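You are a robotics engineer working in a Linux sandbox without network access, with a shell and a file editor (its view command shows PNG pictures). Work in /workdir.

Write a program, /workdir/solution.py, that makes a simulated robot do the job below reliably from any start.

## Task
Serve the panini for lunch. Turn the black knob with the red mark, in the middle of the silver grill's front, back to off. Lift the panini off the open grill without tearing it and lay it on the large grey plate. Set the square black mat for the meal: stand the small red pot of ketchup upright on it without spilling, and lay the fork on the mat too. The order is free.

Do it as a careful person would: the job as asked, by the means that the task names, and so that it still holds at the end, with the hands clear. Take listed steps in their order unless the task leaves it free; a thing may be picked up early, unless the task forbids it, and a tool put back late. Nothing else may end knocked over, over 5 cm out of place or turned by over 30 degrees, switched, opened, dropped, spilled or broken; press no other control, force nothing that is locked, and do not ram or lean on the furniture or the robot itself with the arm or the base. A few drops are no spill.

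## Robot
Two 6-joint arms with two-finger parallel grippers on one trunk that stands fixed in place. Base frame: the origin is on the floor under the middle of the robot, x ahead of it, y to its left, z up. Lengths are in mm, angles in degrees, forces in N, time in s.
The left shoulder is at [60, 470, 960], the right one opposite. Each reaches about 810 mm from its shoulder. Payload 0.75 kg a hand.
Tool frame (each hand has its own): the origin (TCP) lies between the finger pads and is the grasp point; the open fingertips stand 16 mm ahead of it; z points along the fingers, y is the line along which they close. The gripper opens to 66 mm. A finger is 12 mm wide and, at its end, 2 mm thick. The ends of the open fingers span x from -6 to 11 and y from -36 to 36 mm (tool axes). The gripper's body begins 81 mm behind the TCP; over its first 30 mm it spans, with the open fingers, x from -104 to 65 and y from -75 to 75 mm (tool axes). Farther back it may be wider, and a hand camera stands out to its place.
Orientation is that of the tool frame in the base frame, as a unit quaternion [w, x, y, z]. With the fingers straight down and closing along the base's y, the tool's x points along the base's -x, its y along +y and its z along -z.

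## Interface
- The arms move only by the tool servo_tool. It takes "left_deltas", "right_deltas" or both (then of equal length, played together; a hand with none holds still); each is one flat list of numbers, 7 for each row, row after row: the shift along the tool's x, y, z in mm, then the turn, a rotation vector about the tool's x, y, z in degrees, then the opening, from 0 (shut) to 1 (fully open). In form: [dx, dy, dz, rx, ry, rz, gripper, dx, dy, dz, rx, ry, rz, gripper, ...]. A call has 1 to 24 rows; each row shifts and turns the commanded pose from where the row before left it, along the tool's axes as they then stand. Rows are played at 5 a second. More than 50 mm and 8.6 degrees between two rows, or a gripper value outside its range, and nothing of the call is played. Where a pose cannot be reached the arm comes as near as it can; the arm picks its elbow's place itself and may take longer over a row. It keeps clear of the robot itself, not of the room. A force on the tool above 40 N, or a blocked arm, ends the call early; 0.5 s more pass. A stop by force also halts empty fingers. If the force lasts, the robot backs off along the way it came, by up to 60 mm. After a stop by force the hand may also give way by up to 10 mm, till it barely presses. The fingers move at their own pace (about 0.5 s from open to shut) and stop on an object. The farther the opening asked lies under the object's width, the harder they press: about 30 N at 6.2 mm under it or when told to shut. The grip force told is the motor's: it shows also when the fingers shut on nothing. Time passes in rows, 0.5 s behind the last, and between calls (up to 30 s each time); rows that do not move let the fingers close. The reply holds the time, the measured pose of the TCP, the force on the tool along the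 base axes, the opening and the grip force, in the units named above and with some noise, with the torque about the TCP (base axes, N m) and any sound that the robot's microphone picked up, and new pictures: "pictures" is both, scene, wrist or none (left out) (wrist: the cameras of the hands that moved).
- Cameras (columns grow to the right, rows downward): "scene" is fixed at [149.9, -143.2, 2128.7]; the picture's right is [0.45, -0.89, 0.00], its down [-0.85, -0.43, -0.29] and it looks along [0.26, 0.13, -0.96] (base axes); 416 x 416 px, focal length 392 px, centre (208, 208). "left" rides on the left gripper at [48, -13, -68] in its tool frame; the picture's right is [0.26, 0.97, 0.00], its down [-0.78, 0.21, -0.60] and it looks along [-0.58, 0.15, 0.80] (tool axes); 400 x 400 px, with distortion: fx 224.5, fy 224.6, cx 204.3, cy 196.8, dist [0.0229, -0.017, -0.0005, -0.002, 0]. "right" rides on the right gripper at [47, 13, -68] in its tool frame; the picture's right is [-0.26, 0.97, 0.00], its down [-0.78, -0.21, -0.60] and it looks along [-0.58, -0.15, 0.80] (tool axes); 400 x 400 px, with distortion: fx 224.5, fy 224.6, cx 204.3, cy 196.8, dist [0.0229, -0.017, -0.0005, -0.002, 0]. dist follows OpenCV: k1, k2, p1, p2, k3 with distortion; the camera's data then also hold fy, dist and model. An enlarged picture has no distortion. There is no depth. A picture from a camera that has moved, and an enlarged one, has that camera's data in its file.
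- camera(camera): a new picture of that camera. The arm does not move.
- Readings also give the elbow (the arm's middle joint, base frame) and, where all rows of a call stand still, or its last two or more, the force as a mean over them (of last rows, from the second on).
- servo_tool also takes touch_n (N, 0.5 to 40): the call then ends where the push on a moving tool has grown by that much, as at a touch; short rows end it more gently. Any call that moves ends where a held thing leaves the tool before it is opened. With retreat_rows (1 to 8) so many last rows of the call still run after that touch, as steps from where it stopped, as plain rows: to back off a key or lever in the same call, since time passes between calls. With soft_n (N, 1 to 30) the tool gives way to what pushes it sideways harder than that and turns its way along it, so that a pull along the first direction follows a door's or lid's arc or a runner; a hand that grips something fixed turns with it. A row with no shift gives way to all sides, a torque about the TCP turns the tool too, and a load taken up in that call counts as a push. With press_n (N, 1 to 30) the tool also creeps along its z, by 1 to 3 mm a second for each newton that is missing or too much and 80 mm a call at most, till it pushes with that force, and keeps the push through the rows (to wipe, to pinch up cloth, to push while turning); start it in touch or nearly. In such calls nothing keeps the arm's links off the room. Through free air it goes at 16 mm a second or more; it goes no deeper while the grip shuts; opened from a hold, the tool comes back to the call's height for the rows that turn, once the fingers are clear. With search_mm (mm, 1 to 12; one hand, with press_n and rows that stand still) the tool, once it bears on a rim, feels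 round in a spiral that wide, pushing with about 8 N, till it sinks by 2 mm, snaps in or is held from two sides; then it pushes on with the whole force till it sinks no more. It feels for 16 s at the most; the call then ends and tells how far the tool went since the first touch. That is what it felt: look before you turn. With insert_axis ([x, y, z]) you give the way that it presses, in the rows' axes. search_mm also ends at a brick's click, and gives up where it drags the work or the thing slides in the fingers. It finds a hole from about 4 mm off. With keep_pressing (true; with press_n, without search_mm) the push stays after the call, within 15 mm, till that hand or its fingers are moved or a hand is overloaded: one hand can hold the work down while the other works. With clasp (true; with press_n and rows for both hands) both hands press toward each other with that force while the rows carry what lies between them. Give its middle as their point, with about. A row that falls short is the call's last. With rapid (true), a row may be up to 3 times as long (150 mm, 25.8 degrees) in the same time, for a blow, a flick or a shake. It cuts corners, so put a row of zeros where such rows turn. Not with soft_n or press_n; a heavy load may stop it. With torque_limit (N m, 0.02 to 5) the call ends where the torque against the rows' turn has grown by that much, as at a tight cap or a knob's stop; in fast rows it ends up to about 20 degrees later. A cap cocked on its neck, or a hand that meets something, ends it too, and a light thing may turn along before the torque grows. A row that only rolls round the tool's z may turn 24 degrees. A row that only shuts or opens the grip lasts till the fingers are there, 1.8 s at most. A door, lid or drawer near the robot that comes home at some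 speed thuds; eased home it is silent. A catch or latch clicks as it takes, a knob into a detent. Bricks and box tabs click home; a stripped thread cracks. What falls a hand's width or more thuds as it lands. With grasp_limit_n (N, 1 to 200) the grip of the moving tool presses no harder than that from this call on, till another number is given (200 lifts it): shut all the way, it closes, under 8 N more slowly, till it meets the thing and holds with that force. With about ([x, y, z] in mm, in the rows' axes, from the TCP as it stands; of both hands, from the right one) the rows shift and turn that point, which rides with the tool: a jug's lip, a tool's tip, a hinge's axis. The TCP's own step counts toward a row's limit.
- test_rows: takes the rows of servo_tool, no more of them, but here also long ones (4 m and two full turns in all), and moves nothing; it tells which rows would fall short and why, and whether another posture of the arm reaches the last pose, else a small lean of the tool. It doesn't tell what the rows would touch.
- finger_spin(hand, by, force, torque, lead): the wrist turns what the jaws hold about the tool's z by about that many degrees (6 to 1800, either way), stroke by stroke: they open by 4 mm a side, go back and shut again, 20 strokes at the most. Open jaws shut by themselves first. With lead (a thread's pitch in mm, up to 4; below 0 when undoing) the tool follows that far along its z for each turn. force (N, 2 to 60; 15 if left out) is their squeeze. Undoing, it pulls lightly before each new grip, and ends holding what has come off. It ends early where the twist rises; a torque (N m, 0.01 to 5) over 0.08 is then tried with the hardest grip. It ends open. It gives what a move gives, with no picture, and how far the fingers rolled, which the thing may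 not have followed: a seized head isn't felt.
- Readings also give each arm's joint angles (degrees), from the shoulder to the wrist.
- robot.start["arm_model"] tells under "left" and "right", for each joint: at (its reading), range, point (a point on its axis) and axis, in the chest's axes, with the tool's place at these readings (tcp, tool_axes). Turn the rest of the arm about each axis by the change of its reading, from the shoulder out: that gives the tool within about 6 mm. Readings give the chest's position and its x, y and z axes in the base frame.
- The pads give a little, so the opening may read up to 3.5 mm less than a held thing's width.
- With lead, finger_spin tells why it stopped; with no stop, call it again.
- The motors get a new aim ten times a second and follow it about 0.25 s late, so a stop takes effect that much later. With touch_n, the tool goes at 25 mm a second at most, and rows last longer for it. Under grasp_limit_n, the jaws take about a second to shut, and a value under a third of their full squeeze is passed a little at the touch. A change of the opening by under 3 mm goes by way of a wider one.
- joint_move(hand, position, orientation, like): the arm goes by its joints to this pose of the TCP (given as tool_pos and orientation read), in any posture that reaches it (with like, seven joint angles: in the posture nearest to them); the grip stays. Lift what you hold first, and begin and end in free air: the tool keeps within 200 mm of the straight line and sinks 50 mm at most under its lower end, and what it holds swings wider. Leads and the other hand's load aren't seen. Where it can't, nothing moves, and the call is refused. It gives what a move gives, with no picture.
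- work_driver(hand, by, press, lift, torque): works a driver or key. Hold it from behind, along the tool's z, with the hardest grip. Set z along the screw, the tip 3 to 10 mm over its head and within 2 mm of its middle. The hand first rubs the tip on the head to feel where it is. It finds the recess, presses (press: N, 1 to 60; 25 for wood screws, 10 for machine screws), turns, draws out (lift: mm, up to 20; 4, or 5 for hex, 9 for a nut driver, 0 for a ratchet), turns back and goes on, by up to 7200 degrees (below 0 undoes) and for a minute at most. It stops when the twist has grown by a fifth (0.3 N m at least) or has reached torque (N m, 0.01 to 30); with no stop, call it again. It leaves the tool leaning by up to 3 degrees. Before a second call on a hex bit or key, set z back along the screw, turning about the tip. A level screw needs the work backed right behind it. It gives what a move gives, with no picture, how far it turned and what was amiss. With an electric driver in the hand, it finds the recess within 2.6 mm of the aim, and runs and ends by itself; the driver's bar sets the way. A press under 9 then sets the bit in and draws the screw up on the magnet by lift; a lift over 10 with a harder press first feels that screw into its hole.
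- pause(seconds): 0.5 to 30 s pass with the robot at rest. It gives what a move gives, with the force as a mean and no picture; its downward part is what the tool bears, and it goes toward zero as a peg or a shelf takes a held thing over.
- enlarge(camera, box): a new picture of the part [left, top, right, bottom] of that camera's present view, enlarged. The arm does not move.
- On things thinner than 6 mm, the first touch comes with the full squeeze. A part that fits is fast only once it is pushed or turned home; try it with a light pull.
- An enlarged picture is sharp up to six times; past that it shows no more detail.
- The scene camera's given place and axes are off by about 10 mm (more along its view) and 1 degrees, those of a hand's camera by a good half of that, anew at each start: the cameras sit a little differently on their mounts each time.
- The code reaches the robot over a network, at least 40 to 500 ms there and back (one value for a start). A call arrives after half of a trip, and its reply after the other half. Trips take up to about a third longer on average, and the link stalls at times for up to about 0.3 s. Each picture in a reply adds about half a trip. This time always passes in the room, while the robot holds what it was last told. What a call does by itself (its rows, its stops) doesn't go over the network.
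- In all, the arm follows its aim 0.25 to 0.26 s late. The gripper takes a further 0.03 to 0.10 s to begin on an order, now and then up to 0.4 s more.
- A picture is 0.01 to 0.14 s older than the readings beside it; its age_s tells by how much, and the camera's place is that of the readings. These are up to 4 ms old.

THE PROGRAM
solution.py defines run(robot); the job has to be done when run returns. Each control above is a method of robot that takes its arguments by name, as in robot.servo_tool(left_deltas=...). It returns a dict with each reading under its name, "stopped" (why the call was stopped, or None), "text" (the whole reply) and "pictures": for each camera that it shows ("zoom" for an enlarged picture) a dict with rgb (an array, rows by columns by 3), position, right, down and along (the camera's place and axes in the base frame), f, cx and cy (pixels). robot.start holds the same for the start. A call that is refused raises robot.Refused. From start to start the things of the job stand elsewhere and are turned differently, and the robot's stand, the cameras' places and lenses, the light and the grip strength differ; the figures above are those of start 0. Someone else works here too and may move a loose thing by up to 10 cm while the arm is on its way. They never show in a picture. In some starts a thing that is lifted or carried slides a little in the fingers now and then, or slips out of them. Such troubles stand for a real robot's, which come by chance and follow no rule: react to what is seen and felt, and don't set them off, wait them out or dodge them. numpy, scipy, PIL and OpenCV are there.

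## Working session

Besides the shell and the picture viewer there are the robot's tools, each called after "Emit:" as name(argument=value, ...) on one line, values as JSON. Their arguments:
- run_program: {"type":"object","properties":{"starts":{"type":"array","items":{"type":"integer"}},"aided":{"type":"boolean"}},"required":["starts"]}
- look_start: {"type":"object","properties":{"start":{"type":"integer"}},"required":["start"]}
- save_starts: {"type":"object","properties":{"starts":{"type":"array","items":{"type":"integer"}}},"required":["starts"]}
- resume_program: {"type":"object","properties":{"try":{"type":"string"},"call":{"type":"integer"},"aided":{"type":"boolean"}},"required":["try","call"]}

Start 0 reads:
clock: 0.0
left_tool_pos: [301.0, 470.3, 1192.3]
left_orientation: [-0.003, 0.0, 1.0, 0.0]
left_ft_force: [0.5, 0.1, -0.5]
left_ft_torque: [-0.02, 0.02, -0.05]
left_opening: 65.8
left_grasp_force: 0.0
left_joint angles: [-0.1, -16.7, 0.0, 81.5, 0.0, 115.6, -0.1]
left_elbow: [29.4, 469.6, 1265.4]
right_tool_pos: [234.2, -676.5, 1188.9]
right_orientation: [-0.008, 0.0, 1.0, 0.01]
right_ft_force: [0.5, 0.5, 0.3]
right_ft_torque: [-0.02, 0.02, 0.02]
right_opening: 66.1
right_grasp_force: 0.1
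right_joint angles: [-49.8, -10.9, 0.0, 76.8, 0.1, 115.6, -49.8]
right_elbow: [60.3, -468.1, 1266.0]
chest position: [0.1, 0.1, 959.9]
chest axes: [[1.0, -0.0002, 0.0], [0.0002, 1.0, 0.0], [0.0, 0.0, 1.0]]
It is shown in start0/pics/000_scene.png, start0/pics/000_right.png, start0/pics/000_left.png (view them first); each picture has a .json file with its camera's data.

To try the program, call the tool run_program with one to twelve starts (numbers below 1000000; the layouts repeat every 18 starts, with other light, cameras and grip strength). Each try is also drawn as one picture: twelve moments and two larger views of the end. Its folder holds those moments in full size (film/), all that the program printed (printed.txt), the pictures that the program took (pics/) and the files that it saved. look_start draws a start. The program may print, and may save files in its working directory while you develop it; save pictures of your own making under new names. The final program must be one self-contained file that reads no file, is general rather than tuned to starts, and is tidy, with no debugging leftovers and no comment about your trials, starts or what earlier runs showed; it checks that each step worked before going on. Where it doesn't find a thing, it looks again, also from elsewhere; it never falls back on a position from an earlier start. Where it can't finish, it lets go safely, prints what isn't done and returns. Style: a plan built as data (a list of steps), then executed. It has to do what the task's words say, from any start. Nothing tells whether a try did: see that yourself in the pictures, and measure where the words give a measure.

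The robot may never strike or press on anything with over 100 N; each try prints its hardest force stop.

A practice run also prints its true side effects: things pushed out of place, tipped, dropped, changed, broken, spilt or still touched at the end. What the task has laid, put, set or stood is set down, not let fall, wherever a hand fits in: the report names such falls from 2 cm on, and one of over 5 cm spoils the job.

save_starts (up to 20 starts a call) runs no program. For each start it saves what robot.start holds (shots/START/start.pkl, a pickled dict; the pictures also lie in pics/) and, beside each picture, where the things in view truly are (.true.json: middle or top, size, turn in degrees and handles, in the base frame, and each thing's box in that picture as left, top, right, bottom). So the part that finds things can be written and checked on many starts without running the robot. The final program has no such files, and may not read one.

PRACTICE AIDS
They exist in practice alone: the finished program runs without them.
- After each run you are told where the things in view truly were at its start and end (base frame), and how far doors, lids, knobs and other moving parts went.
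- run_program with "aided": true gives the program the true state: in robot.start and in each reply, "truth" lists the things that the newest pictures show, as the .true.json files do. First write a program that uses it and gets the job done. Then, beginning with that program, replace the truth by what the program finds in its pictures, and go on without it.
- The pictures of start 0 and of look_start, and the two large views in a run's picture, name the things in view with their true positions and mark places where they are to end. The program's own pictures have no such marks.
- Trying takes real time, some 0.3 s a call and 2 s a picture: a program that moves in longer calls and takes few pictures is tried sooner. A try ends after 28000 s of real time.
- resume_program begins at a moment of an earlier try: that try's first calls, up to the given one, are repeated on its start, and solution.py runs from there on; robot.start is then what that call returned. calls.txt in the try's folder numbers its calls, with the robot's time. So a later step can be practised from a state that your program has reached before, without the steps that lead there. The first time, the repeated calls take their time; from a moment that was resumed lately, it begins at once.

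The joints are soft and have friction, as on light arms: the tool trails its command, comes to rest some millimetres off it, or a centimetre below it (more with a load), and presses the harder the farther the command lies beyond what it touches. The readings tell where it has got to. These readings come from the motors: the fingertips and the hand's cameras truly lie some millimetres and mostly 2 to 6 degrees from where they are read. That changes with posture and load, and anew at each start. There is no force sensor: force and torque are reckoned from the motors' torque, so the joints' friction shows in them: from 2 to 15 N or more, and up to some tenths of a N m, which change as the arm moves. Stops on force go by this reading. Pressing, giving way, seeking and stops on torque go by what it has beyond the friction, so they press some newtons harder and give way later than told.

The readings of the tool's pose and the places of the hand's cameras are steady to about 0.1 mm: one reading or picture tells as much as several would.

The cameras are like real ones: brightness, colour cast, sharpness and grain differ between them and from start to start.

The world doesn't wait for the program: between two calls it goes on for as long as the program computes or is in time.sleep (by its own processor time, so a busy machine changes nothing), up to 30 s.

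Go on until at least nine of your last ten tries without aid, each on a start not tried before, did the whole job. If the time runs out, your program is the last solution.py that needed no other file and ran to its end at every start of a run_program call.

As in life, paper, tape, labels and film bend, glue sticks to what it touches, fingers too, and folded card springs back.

```bash
cd /workdir; ls -laR . | head -50; cat start0/pics/*.json; nproc; free -g; python3 -c "import cv2, numpy, scipy; print(cv2.__version__, numpy.__version__, scipy.__version__)"
```

```text
.:
total 16
drwxr-xr-x  4 agent agent 4096 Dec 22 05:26 .
drwxr-xr-x 22 root  root  4096 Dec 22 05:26 ..
drwxr-xr-x  2 agent agent 4096 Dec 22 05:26 pics
drwxr-xr-x  3 agent agent 4096 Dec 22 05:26 start0

./pics:
total 8
drwxr-xr-x 2 agent agent 4096 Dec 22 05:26 .
drwxr-xr-x 4 agent agent 4096 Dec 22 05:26 ..

./start0:
total 12
drwxr-xr-x 3 agent agent 4096 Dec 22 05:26 .
drwxr-xr-x 4 agent agent 4096 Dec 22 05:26 ..
drwxr-xr-x 2 agent agent 4096 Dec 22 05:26 pics

./start0/pics:
total 664
drwxr-xr-x 2 agent agent   4096 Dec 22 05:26 .
drwxr-xr-x 3 agent agent   4096 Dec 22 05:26 ..
-rw-r--r-- 1 agent agent    272 Jan  1  1970 000_left.json
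-rw-r--r-- 1 agent agent 192112 Jan  1  1970 000_left.png
-rw-r--r-- 1 agent agent    275 Jan  1  1970 000_right.json
-rw-r--r-- 1 agent agent 186602 Jan  1  1970 000_right.png
-rw-r--r-- 1 agent agent    196 Jan  1  1970 000_scene.json
-rw-r--r-- 1 agent agent 275713 Jan  1  1970 000_scene.png
{"position": [254.0, 457.6, 1259.4], "right": [-0.2554, 0.9668, 0.0009], "down": [0.7808, 0.2058, 0.59], "along": [0.5703, 0.1514, -0.8074], "f": 224.5, "cx": 204.3, "cy": 196.8, "fy": 224.6, "dist": [0.0229, -0.017, -0.0005, -0.002, 0], "model": "radial", "age_s": 0.042}{"position": [188.3, -664.6, 1258.5], "right": [0.2574, 0.9662, 0.0139], "down": [0.7854, -0.2175, 0.5795], "along": [0.563, -0.1382, -0.8148], "f": 224.5, "cx": 204.3, "cy": 196.8, "fy": 224.6, "dist": [0.0229, -0.017, -0.0005, -0.002, 0], "model": "radial", "age_s": 0.037}{"position": [149.9, -143.2, 2128.7], "right": [0.4519, -0.8921, 0.0], "down": [-0.8532, -0.4322, -0.292], "along": [0.2604, 0.1319, -0.9564], "f": 392.2, "cx": 208.0, "cy": 208.0, "age_s": 0.031}2
               total        used        free      shared  buff/cache   available
Mem:               3           0           3           0           0           3
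Swap:              0           0           0
4.12.0 2.3.5 1.16.1
```

View /workdir/start0/pics/000_scene.png

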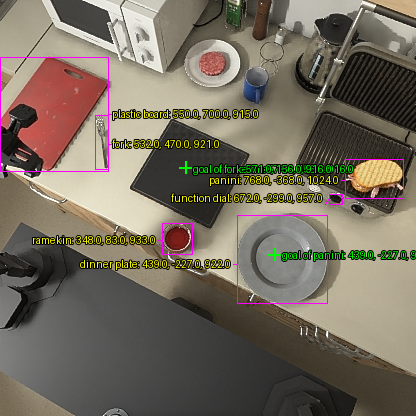

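View /workdir/start0/pics/000_right.png

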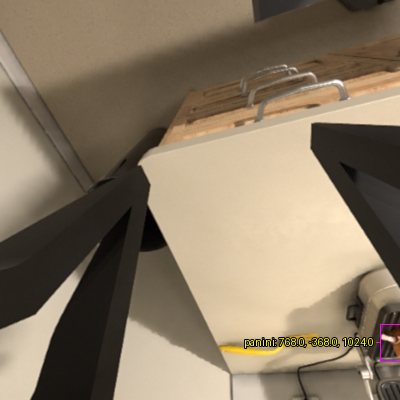

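View /workdir/start0/pics/000_left.png

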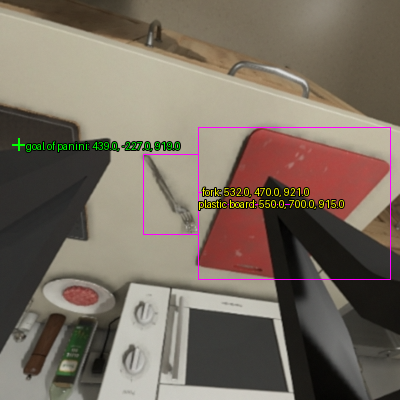

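Emit:
save_starts(starts=[0,1,2,3,4,5,6,7,8,9,10,11,12,13,14,15,16,17])

```text
shots/0: start.pkl, pics/000_scene.true.json, pics/000_right.true.json, pics/000_left.true.json
shots/1: start.pkl, pics/000_scene.true.json, pics/000_right.true.json, pics/000_left.true.json
shots/2: start.pkl, pics/000_scene.true.json, pics/000_right.true.json, pics/000_left.true.json
shots/3: start.pkl, pics/000_scene.true.json, pics/000_right.true.json, pics/000_left.true.json
shots/4: start.pkl, pics/000_scene.true.json, pics/000_right.true.json, pics/000_left.true.json
shots/5: start.pkl, pics/000_scene.true.json, pics/000_right.true.json, pics/000_left.true.json
shots/6: start.pkl, pics/000_scene.true.json, pics/000_right.true.json, pics/000_left.true.json
shots/7: start.pkl, pics/000_scene.true.json, pics/000_right.true.json, pics/000_left.true.json
shots/8: start.pkl, pics/000_scene.true.json, pics/000_right.true.json, pics/000_left.true.json
shots/9: start.pkl, pics/000_scene.true.json, pics/000_right.true.json, pics/000_left.true.json
shots/10: start.pkl, pics/000_scene.true.json, pics/000_right.true.json, pics/000_left.true.json
shots/11: start.pkl, pics/000_scene.true.json, pics/000_right.true.json, pics/000_left.true.json
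shots/12: start.pkl, pics/000_scene.true.json, pics/000_right.true.json, pics/000_left.true.json
shots/13: start.pkl, pics/000_scene.true.json, pics/000_right.true.json, pics/000_left.true.json
shots/14: start.pkl, pics/000_scene.true.json, pics/000_right.true.json, pics/000_left.true.json
shots/15: start.pkl, pics/000_scene.true.json, pics/000_right.true.json, pics/000_left.true.json
shots/16: start.pkl, pics/000_scene.true.json, pics/000_right.true.json, pics/000_left.true.json
shots/17: start.pkl, pics/000_scene.true.json, pics/000_right.true.json, pics/000_left.true.json
```

Emit:
look_start(start=1)

```text
clock: 0.0
left_tool_pos: [300.9, 469.7, 1192.1]
left_orientation: [-0.004, -0.001, 1.0, 0.001]
left_ft_force: [0.5, 0.1, 0.0]
left_ft_torque: [-0.01, 0.04, 0.01]
left_opening: 65.8
left_grasp_force: 0.1
left_joint angles: [0.1, -16.7, 0.0, 81.5, -0.1, 115.6, 0.1]
left_elbow: [32.4, 469.9, 1265.8]
right_tool_pos: [295.2, -195.6, 1195.4]
right_orientation: [-0.003, 0.0, 1.0, -0.004]
right_ft_force: [0.1, 0.4, 0.5]
right_ft_torque: [-0.05, -0.01, -0.01]
right_opening: 66.1
right_grasp_force: 0.0
right_joint angles: [49.4, 8.2, 0.0, 52.5, 0.0, 119.8, 49.3]
right_elbow: [126.3, -394.3, 1248.7]
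chest position: [0.1, -0.2, 959.9]
chest axes: [[1.0, -0.0002, 0.0], [0.0002, 1.0, 0.0], [0.0, 0.0, 1.0]]
pictures: runs/002_start1/pics/000_scene.png, runs/002_start1/pics/000_right.png, runs/002_start1/pics/000_left.png
```

```bash
cd /workdir; ls -la shots/0 shots/0/pics; cat shots/0/pics/000_scene.true.json; echo; python3 -c "
import pickle
s=pickle.load(open('shots/0/start.pkl','rb'))
for k,v in s.items():
    if k=='pictures':
        for c,p in v.items(): print(c,{a:(b.shape if a=='rgb' else b) for a,b in p.items()})
    else: print(k,repr(v))
"
```

```text
shots/0:
total 1464
drwxr-xr-x  3 agent agent    4096 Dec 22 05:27 .
drwxr-xr-x 20 agent agent    4096 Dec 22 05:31 ..
drwxr-xr-x  2 agent agent    4096 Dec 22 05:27 pics
-rw-r--r--  1 agent agent 1484048 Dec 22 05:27 start.pkl

shots/0/pics:
total 676
drwxr-xr-x 2 agent agent   4096 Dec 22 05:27 .
drwxr-xr-x 3 agent agent   4096 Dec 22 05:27 ..
-rw-r--r-- 1 agent agent    272 Jan  1  1970 000_left.json
-rw-r--r-- 1 agent agent 195743 Jan  1  1970 000_left.png
-rw-r--r-- 1 agent agent   1170 Jan  1  1970 000_left.true.json
-rw-r--r-- 1 agent agent    275 Jan  1  1970 000_right.json
-rw-r--r-- 1 agent agent 193928 Jan  1  1970 000_right.png
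-rw-r--r-- 1 agent agent   1141 Jan  1  1970 000_right.true.json
-rw-r--r-- 1 agent agent    196 Jan  1  1970 000_scene.json
-rw-r--r-- 1 agent agent 262842 Jan  1  1970 000_scene.png
-rw-r--r-- 1 agent agent   1282 Jan  1  1970 000_scene.true.json
{"time_s": 0.0, "things": [{"name": "function dial", "centre": [672.0, -299.0, 957.0], "handles": [[668.0, -299.0, 958.0]], "moves": "turns", "axis": [0.98, 0.0, -0.17], "pivot": [681.0, -299.0, 956.0], "now": 80.5, "shut_open": [0.0, 80.0], "box": [329, 194, 342, 204]}, {"name": "panini", "centre": [768.0, -368.0, 1024.0], "corners": [[822.0, -401.0, 1037.0], [751.0, -303.0, 1010.0], [709.0, -338.0, 1011.0], [780.0, -435.0, 1037.0]], "top_z": 1044.0, "box": [345, 159, 403, 198]}, {"name": "dinner plate", "centre": [439.0, -227.0, 922.0], "size": [270.0, 266.0, 25.0], "yaw": -101.0, "tilt": 0, "foot_top_z": [910.0, 935.0], "box": [237, 215, 327, 303]}, {"name": "ramekin", "centre": [348.0, 83.0, 933.0], "size": [90.0, 88.0, 46.0], "yaw": 9.0, "tilt": 0, "foot_top_z": [910.0, 956.0], "box": [162, 223, 192, 254]}, {"name": "table mat", "top": [571.0, 156.0, 916.0], "size": [240.0, 232.0], "yaw": -90.0}, {"name": "fork", "centre": [532.0, 470.0, 921.0], "size": [195.0, 25.0, 22.0], "yaw": 38.0, "tilt": 0, "foot_top_z": [910.0, 932.0], "handles": [[511.0, 453.0, 917.0]], "box": [95, 115, 108, 169]}, {"name": "plastic board", "centre": [550.0, 700.0, 915.0], "size": [380.0, 260.0, 11.0], "yaw": 0.0, "tilt": 0, "foot_top_z": [910.0, 921.0], "box": [0, 57, 108, 171]}]}
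stopped None
text 'clock: 0.0\nleft_tool_pos: [301.0, 470.3, 1192.3]\nleft_orientation: [-0.003, 0.0, 1.0, 0.0]\nleft_ft_force: [0.5, 0.1, -0.5]\nleft_ft_torque: [-0.02, 0.02, -0.05]\nleft_opening: 65.8\nleft_grasp_force: 0.0\nleft_joint angles: [-0.1, -16.7, 0.0, 81.5, 0.0, 115.6, -0.1]\nleft_elbow: [29.4, 469.6, 1265.4]\nright_tool_pos: [234.2, -676.5, 1188.9]\nright_orientation: [-0.008, 0.0, 1.0, 0.01]\nright_ft_force: [0.5, 0.5, 0.3]\nright_ft_torque: [-0.02, 0.02, 0.02]\nright_opening: 66.1\nright_grasp_force: 0.1\nright_joint angles: [-49.8, -10.9, 0.0, 76.8, 0.1, 115.6, -49.8]\nright_elbow: [60.3, -468.1, 1266.0]\nchest position: [0.1, 0.1, 959.9]\nchest axes: [[1.0, -0.0002, 0.0], [0.0002, 1.0, 0.0], [0.0, 0.0, 1.0]]'
clock 0.0
left_tool_pos [301.0, 470.3, 1192.3]
left_orientation [-0.003, 0.0, 1.0, 0.0]
left_ft_force [0.5, 0.1, -0.5]
left_ft_torque [-0.02, 0.02, -0.05]
left_opening 65.8
left_grasp_force 0.0
left_joint angles [-0.1, -16.7, 0.0, 81.5, 0.0, 115.6, -0.1]
left_elbow [29.4, 469.6, 1265.4]
right_tool_pos [234.2, -676.5, 1188.9]
right_orientation [-0.008, 0.0, 1.0, 0.01]
right_ft_force [0.5, 0.5, 0.3]
right_ft_torque [-0.02, 0.02, 0.02]
right_opening 66.1
right_grasp_force 0.1
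right_joint angles [-49.8, -10.9, 0.0, 76.8, 0.1, 115.6, -49.8]
right_elbow [60.3, -468.1, 1266.0]
chest position [0.1, 0.1, 959.9]
chest axes [[1.0, -0.0002, 0.0], [0.0002, 1.0, 0.0], [0.0, 0.0, 1.0]]
scene {'position': array([ 149.9, -143.2, 2128.7]), 'right': array([ 0.4519, -0.8921,  0.    ]), 'down': array([-0.8532, -0.4322, -0.292 ]), 'along': array([ 0.2604,  0.1319, -0.9564]), 'f': 392.2, 'cx': 208.0, 'cy': 208.0, 'age_s': 0.031, 'rgb': (416, 416, 3)}
right {'position': array([ 188.3, -664.6, 1258.5]), 'right': array([0.2574, 0.9662, 0.0139]), 'down': array([ 0.7854, -0.2175,  0.5795]), 'along': array([ 0.563 , -0.1382, -0.8148]), 'f': 224.5, 'cx': 204.3, 'cy': 196.8, 'fy': 224.6, 'dist': array([ 0.0229, -0.017 , -0.0005, -0.002 ,  0.    ]), 'model': 'radial', 'age_s': 0.037, 'rgb': (400, 400, 3)}
left {'position': array([ 254. ,  457.6, 1259.4]), 'right': array([-2.554e-01,  9.668e-01,  9.000e-04]), 'down': array([0.7808, 0.2058, 0.59  ]), 'along': array([ 0.5703,  0.1514, -0.8074]), 'f': 224.5, 'cx': 204.3, 'cy': 196.8, 'fy': 224.6, 'dist': array([ 0.0229, -0.017 , -0.0005, -0.002 ,  0.    ]), 'model': 'radial', 'age_s': 0.042, 'rgb': (400, 400, 3)}
arm_model {'left': {'at': [-0.06, -16.68, 0.0, 81.5, 0.01, 115.61, -0.1], 'range': [[-175.0, 175.0], [-104.0, 70.0], [0.0, 0.0], [2.0, 178.0], [-175.0, 175.0], [-105.0, 126.0], [-175.0, 175.0]], 'point': [[60.0, 470.0, -48.0], [60.0, 470.0, 0.0], [60.0, 470.0, 0.0], [30.9, 470.0, 304.5], [211.9, 470.2, 389.6], [302.4, 470.3, 432.1], [301.6, 470.3, 327.4]], 'axis': [[0.0, 0.0, -1.0], [-0.0011, 1.0, 0.0], [0.0, 0.0, 0.0], [-0.0011, 1.0, 0.0], [-0.905, -0.001, -0.4255], [-0.001, 1.0, -0.0002], [0.0076, 0.0002, 1.0]], 'slides': [False, False, False, False, False, False, False], 'tcp': [301.0, 470.2, 232.4], 'tool_axes':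 [[-1.0, -0.0001, 0.0068], [-0.0001, 1.0, -0.0002], [-0.0068, -0.0002, -1.0]]}, 'right': {'at': [-49.83, -10.93, 0.0, 76.77, 0.06, 115.63, -49.83], 'range': [[-175.0, 175.0], [-104.0, 70.0], [0.0, 0.0], [2.0, 178.0], [-175.0, 175.0], [-105.0, 126.0], [-175.0, 175.0]], 'point': [[60.0, -470.0, -48.1], [60.0, -470.0, 0.0], [60.0, -470.0, 0.0], [61.0, -471.2, 305.8], [178.7, -610.7, 387.7], [237.6, -680.4, 428.6], [235.9, -678.3, 323.9]], 'axis': [[0.0, 0.0, 1.0], [0.7642, 0.645, 0.0], [0.0, 0.0, 0.0], [0.7642, 0.645, 0.0], [0.5885, -0.6973, 0.4092], [0.7639, 0.6453, 0.0009], [-0.0159, 0.0203, -0.9997]], 'slides': [False, False, False, False, False, False, False], 'tcp': [234.5, -676.4, 228.9], 'tool_axes': [[-0.9999, 0.0003, 0.0152], [0.0006, 0.9998, 0.0202], [-0.0151, 0.0203, -0.9997]]}}
```

```bash
cd /workdir; mkdir -p dev v; cat > dev/mont.py <<'E'
import pickle,cv2,numpy as np,sys
for g in range(3):
    ims=[]
    for i in range(g*6,g*6+6):
        s=pickle.load(open(f'shots/{i}/start.pkl','rb'))
        im=cv2.resize(s['pictures']['scene']['rgb'][:,:,::-1],None,fx=1.5,fy=1.5,interpolation=cv2.INTER_CUBIC)
        cv2.putText(im,str(i),(5,25),0,0.9,(0,255,255),2)
        ims.append(im)
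    cv2.imwrite(f'v/m{g}.png',np.vstack([np.hstack(ims[:3]),np.hstack(ims[3:])]))
E
python3 dev/mont.py
```

```text
(no output)
```

View /workdir/v/m0.png

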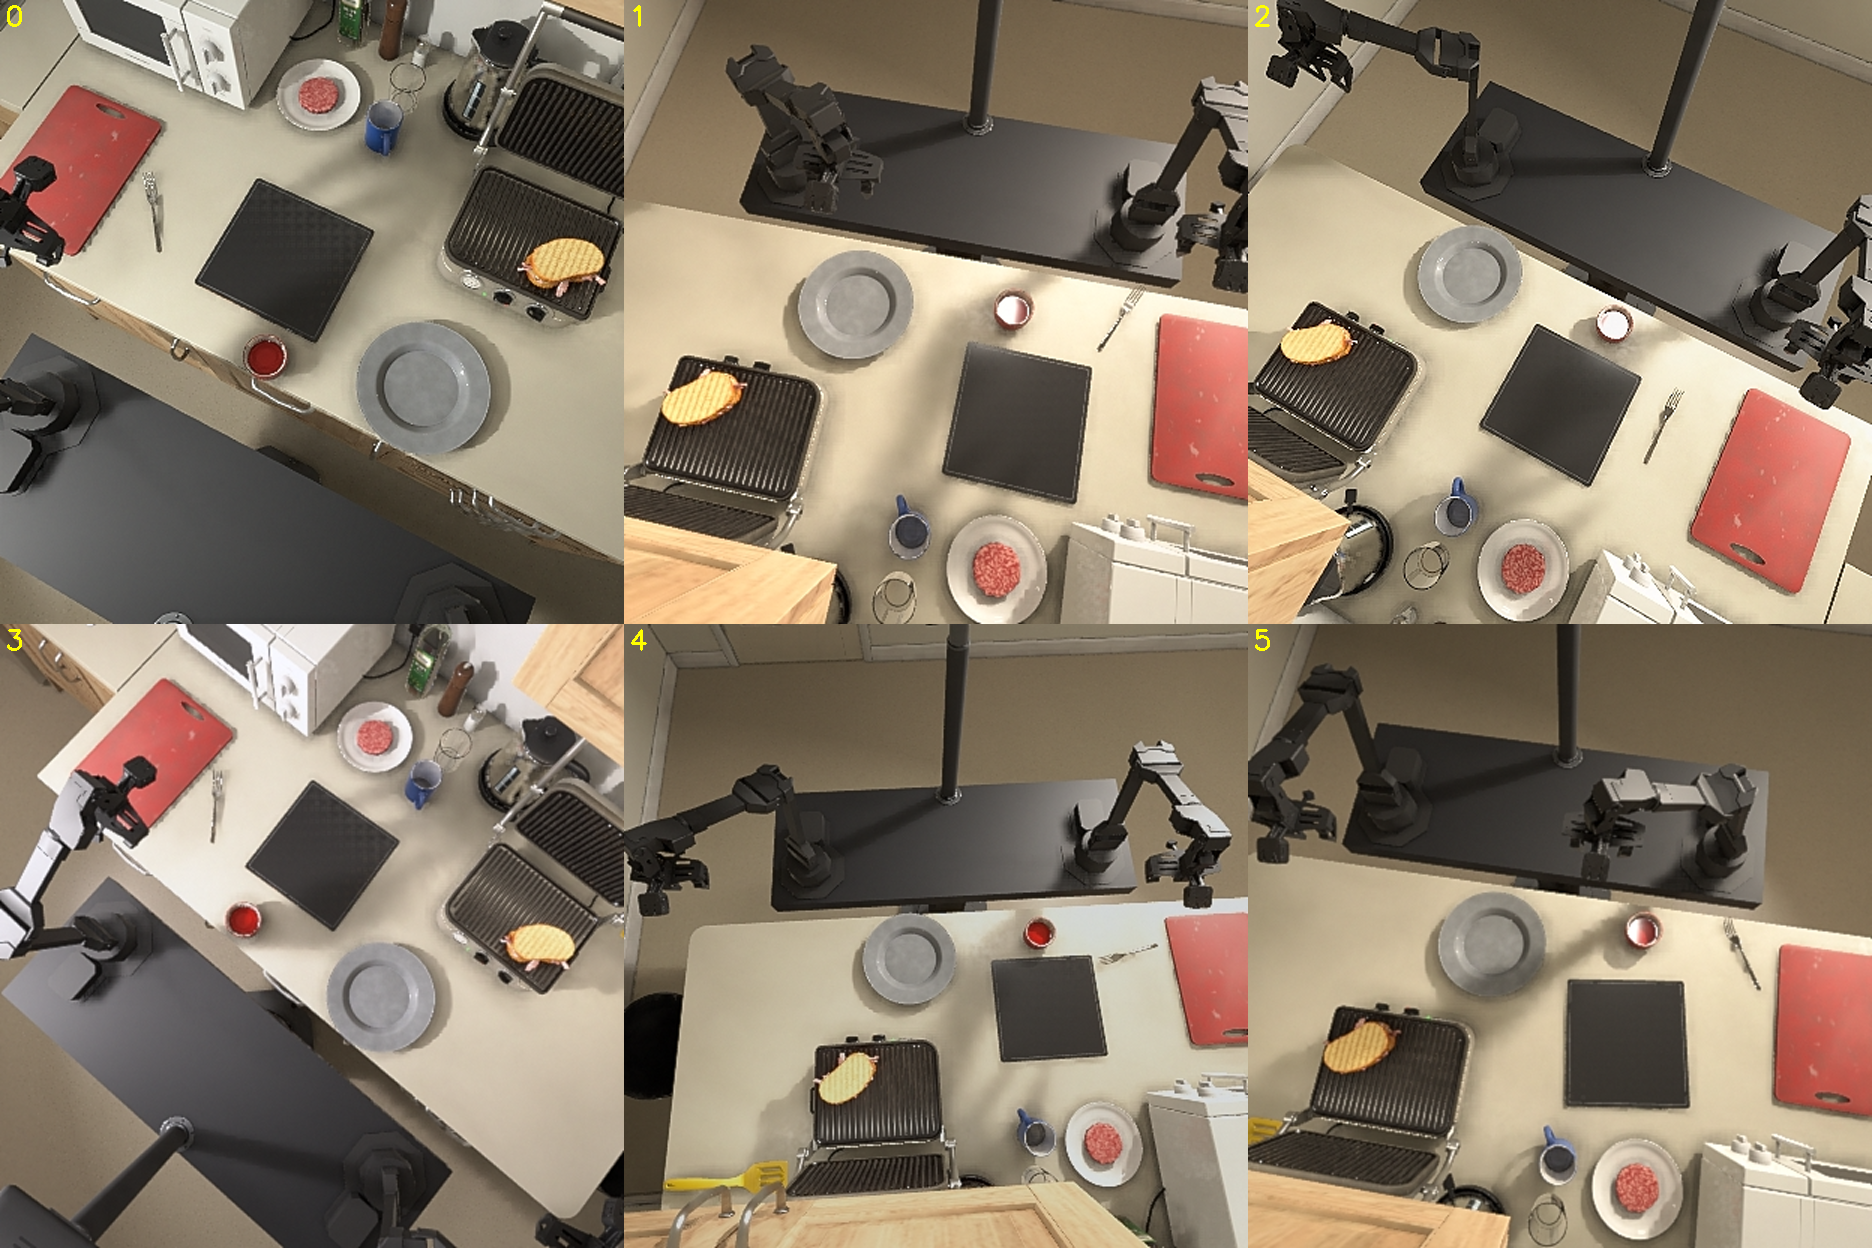

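View /workdir/v/m1.png

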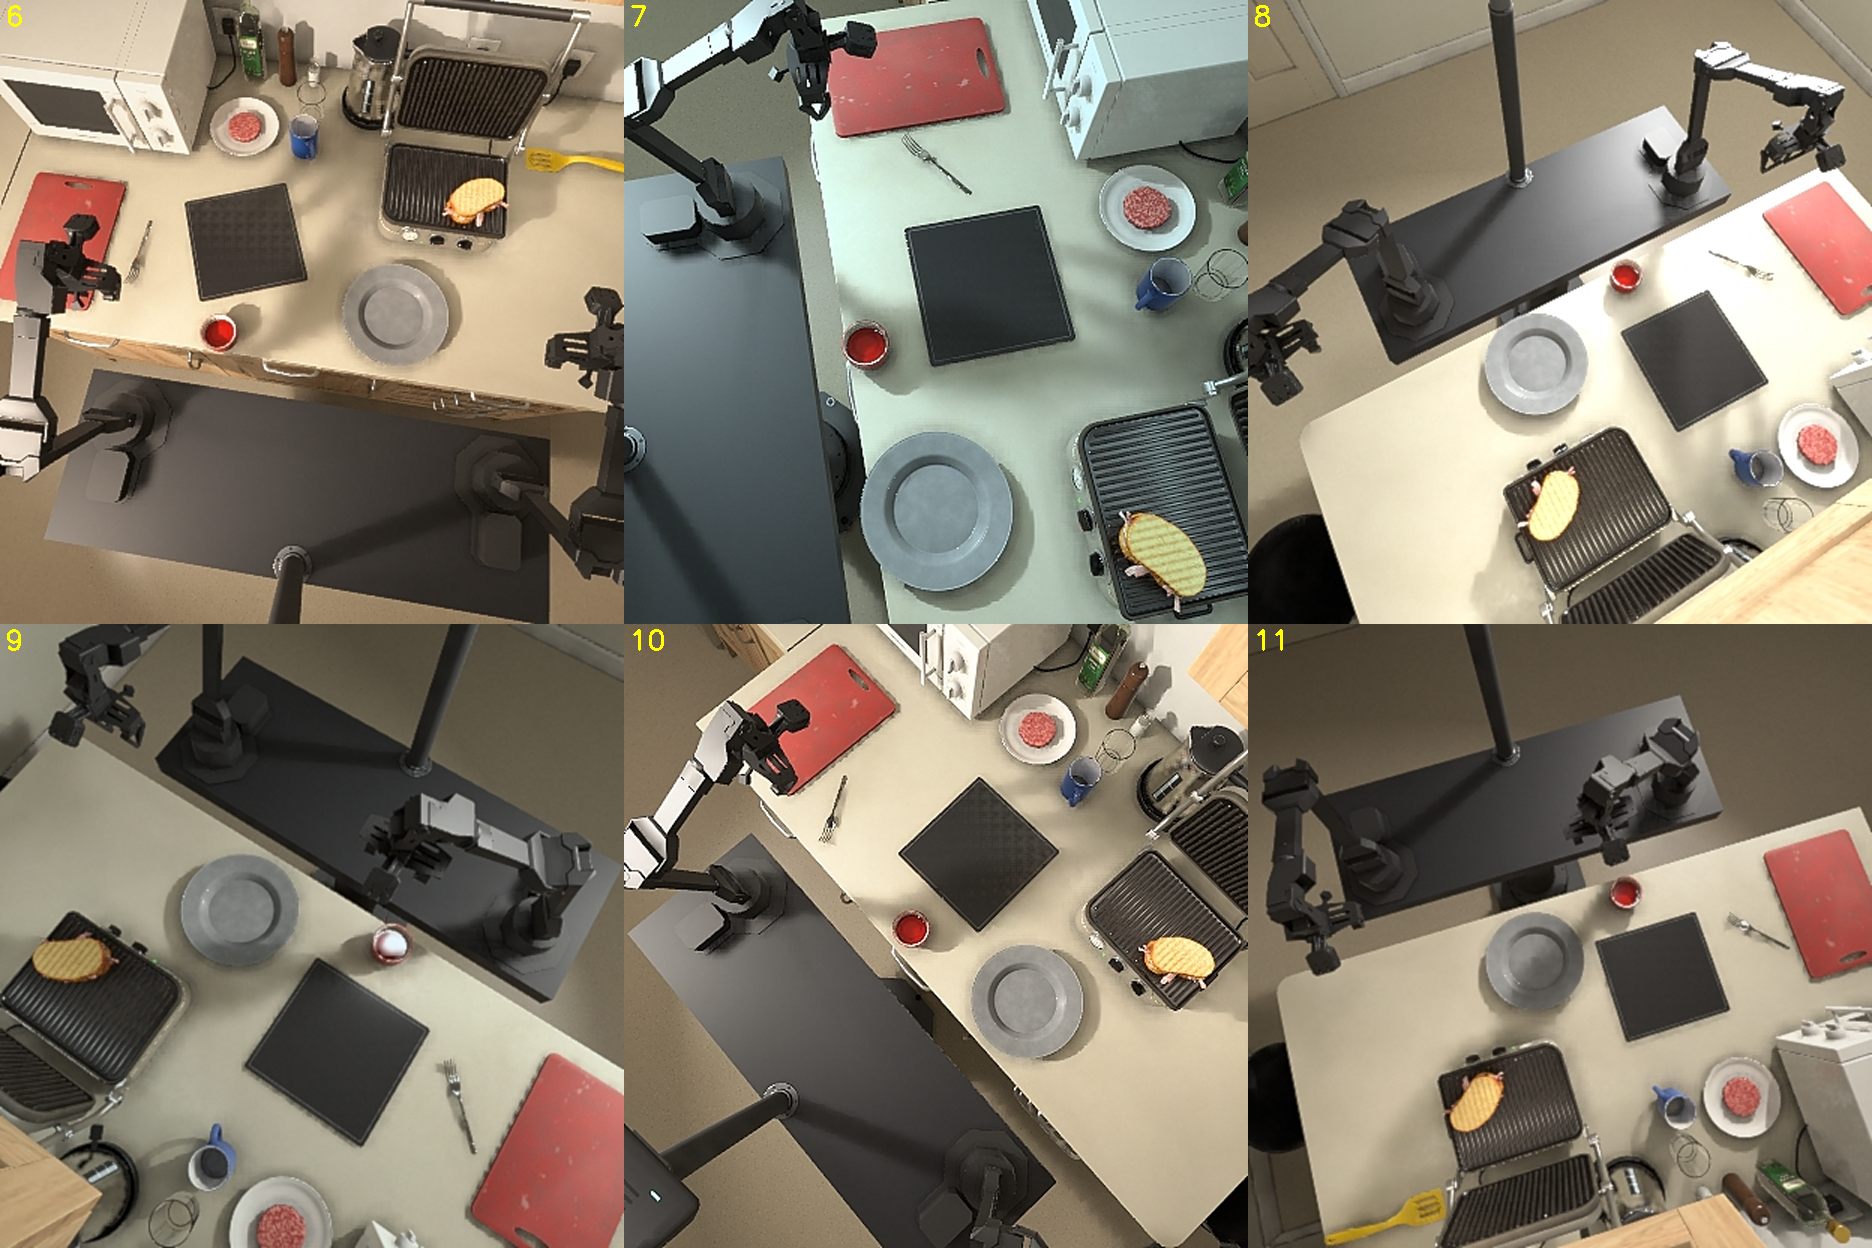

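View /workdir/v/m2.png

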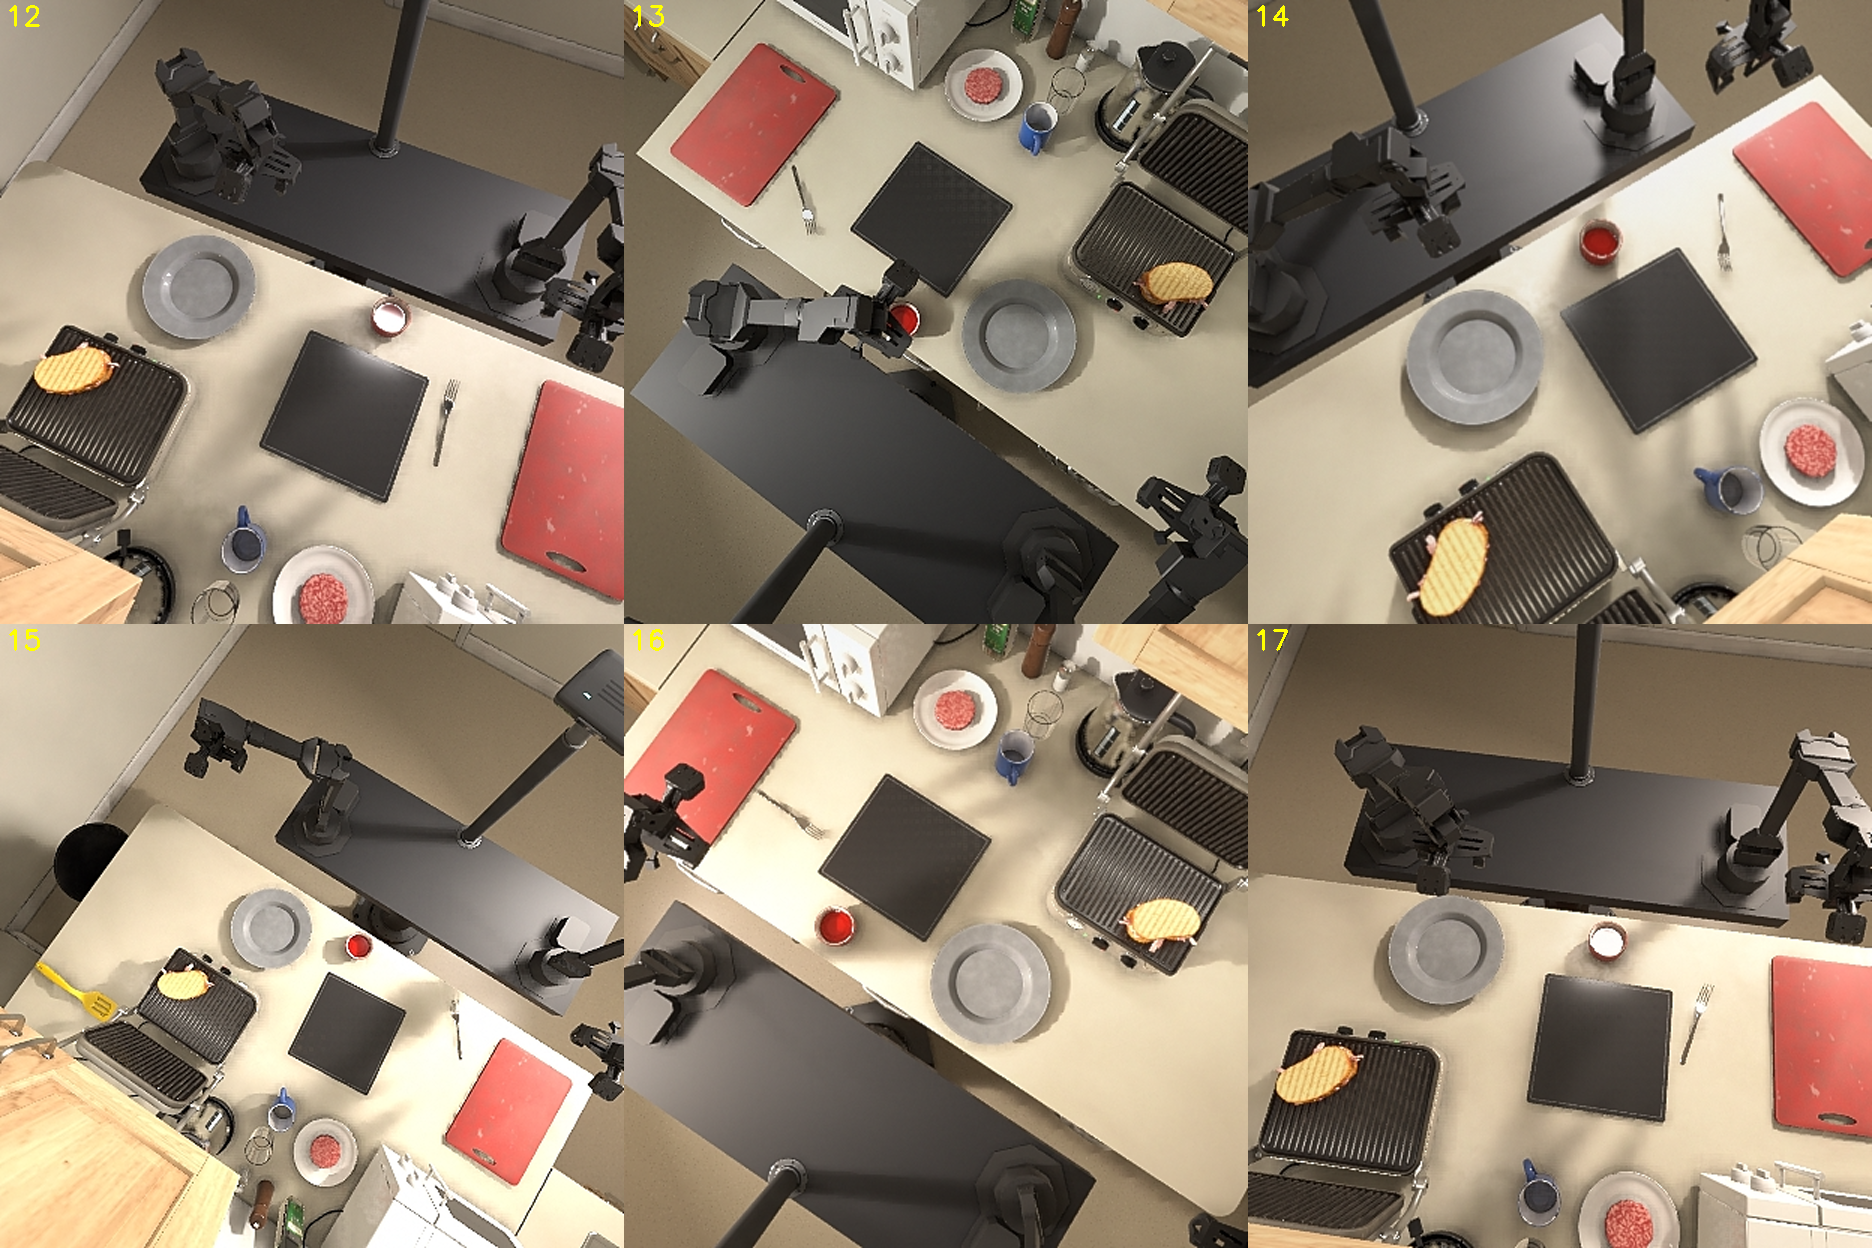

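```bash
cd /workdir; cat > dev/tr.py <<'E'
import json,pickle,numpy as np
def truth(i):
    d={}
    for c in ['scene','left','right']:
        for t in json.load(open(f'/workdir/shots/{i}/pics/000_{c}.true.json'))['things']:
            d.setdefault(t['name'],t)
    return d
def start(i): return pickle.load(open(f'/workdir/shots/{i}/start.pkl','rb'))
if __name__=='__main__':
  for i in range(18):
    d=truth(i); s=start(i)
    k=d.get('function dial'); p=d['panini']; 
    c=np.array(p['corners']); e=c[1]-c[0]
    f=lambda v:' '.join('%d'%x for x in v)
    print(i,'dial',k and (f(k['centre']),k['axis'],k['now']),'pan',f(p['centre']),'yaw %.0f'%np.degrees(np.arctan2(e[1],e[0])),'%.0f %.0f'%(np.linalg.norm(e),np.linalg.norm(c[2]-c[1])),p['top_z'],'|plate',f(d['dinner plate']['centre']),f(d['dinner plate']['size']),'|ram',f(d['ramekin']['centre']),f(d['ramekin']['size']),'|mat',f(d['table mat']['top']),d['table mat']['yaw'],'|fork',f(d['fork']['centre']),d['fork']['yaw'],f(d['fork']['size']),[n for n in d if n not in('function dial','panini','dinner plate','ramekin','table mat','fork')])
E
python3 dev/tr.py
```

```text
0 dial ('672 -299 957', [0.98, 0.0, -0.17], 80.5) pan 768 -368 1024 yaw 126 124 55 1044.0 |plate 439 -227 922 270 266 25 |ram 348 83 933 90 88 46 |mat 571 156 916 -90.0 |fork 532 470 921 38.0 195 25 22 ['plastic board']
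1 dial ('622 -349 957', [0.98, 0.0, -0.17], 80.5) pan 718 -418 1024 yaw 126 124 55 1044.0 |plate 430 -187 922 270 266 25 |ram 377 177 933 90 88 46 |mat 618 229 916 179.0 |fork 344 428 921 154.0 195 25 22 ['plastic board']
2 dial ('622 -398 957', [0.98, 0.0, -0.17], 80.5) pan 718 -468 1024 yaw 126 124 56 1044.0 |plate 381 -282 922 270 266 25 |ram 332 108 933 90 88 46 |mat 560 80 916 -90.0 |fork 500 320 921 -180.0 195 25 22 ['plastic board']
3 dial ('622 -298 957', [0.98, 0.0, -0.17], 80.5) pan 718 -368 1024 yaw 126 124 56 1044.0 |plate 394 -169 922 270 266 25 |ram 320 214 933 90 88 46 |mat 586 177 916 4.0 |fork 500 475 921 37.0 195 25 22 ['plastic board']
4 dial ('622 -248 957', [0.98, 0.0, -0.17], 80.5) pan 718 -318 1024 yaw 126 124 56 1044.0 |plate 398 -157 922 270 266 25 |ram 348 227 933 90 88 46 |mat 560 230 916 -90.0 |fork 418 490 921 -77.0 195 25 22 ['plastic board']
5 dial ('622 -248 957', [0.98, 0.0, -0.17], 80.5) pan 718 -318 1024 yaw 126 124 56 1044.0 |plate 422 -96 922 270 266 25 |ram 336 273 933 90 88 46 |mat 610 266 916 8.0 |fork 353 528 921 -150.0 195 25 22 ['heat dial', 'top right drawer unit drawer']
6 dial ('622 -248 957', [0.98, 0.0, -0.17], 80.5) pan 718 -318 1024 yaw 126 124 56 1044.0 |plate 420 -164 922 270 266 25 |ram 301 265 933 90 88 46 |mat 571 258 916 -159.0 |fork 494 529 921 178.0 195 25 22 ['heat dial', 'plastic board', 'top right drawer unit drawer']
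7 dial ('622 -298 957', [0.98, 0.0, -0.17], 80.5) pan 718 -368 1024 yaw 126 124 56 1044.0 |plate 375 -228 922 270 266 25 |ram 300 90 933 90 88 46 |mat 560 180 916 -90.0 |fork 512 461 921 126.0 195 25 22 ['plastic board']
8 dial ('622 -299 957', [0.98, 0.0, -0.17], 80.5) pan 718 -368 1024 yaw 126 124 55 1044.0 |plate 400 -247 922 270 266 25 |ram 301 88 933 90 88 46 |mat 584 133 916 -2.0 |fork 420 410 921 33.0 195 25 22 ['plastic board']
9 dial ('622 -248 957', [0.98, 0.0, -0.17], 80.5) pan 718 -318 1024 yaw 126 124 56 1044.0 |plate 421 -127 922 270 266 25 |ram 306 208 933 90 88 46 |mat 560 230 916 -90.0 |fork 520 511 921 -134.0 195 25 22 ['heat dial', 'top right drawer unit drawer']
10 dial ('622 -299 957', [0.98, 0.0, -0.17], 80.5) pan 718 -368 1024 yaw 126 124 55 1044.0 |plate 412 -220 922 270 266 25 |ram 319 94 933 90 88 46 |mat 580 132 916 3.0 |fork 381 466 921 -147.0 195 25 22 ['plastic board']
11 dial ('672 -248 957', [0.98, 0.0, -0.17], 80.5) pan 768 -318 1024 yaw 126 124 56 1044.0 |plate 470 -93 922 270 266 25 |ram 364 202 933 90 88 46 |mat 610 230 916 -90.0 |fork 574 527 921 -135.0 195 25 22 ['heat dial', 'top right drawer unit drawer']
12 dial ('622 -299 957', [0.98, 0.0, -0.17], 80.5) pan 718 -368 1024 yaw 126 124 55 1044.0 |plate 423 -255 922 270 266 25 |ram 320 194 933 90 88 46 |mat 560 180 916 -90.0 |fork 496 391 921 -174.0 195 25 22 ['plastic board']
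13 dial ('622 -248 957', [0.98, 0.0, -0.17], 80.5) pan 718 -318 1024 yaw 126 124 56 1044.0 |plate 440 -110 922 270 266 25 |ram 307 135 933 90 88 46 |mat 560 230 916 -90.0 |fork 410 520 921 -126.0 195 25 22 ['heat dial', 'top right drawer unit drawer']
14 dial ('622 -298 957', [0.98, 0.0, -0.17], 80.5) pan 718 -368 1024 yaw 126 124 56 1044.0 |plate 414 -164 922 270 266 25 |ram 348 179 933 90 88 46 |mat 577 168 916 -93.0 |fork 465 427 921 -36.0 195 25 22 ['plastic board']
15 dial ('672 -449 957', [0.98, 0.0, -0.17], 80.5) pan 768 -518 1024 yaw 126 124 55 1044.0 |plate 475 -406 922 270 266 25 |ram 369 -130 933 90 88 46 |mat 626 -10 916 6.0 |fork 423 286 921 -143.0 195 25 22 ['plastic board']
16 dial ('622 -299 957', [0.98, 0.0, -0.17], 80.5) pan 718 -368 1024 yaw 126 124 55 1044.0 |plate 418 -143 922 270 266 25 |ram 335 216 933 90 88 46 |mat 560 180 916 -90.0 |fork 496 460 921 -93.0 195 25 22 ['plastic board']
17 dial ('622 -349 957', [0.98, 0.0, -0.17], 80.5) pan 718 -418 1024 yaw 126 124 55 1044.0 |plate 400 -248 922 270 266 25 |ram 336 125 933 90 88 46 |mat 572 139 916 89.0 |fork 500 344 921 164.0 195 25 22 ['plastic board']
```

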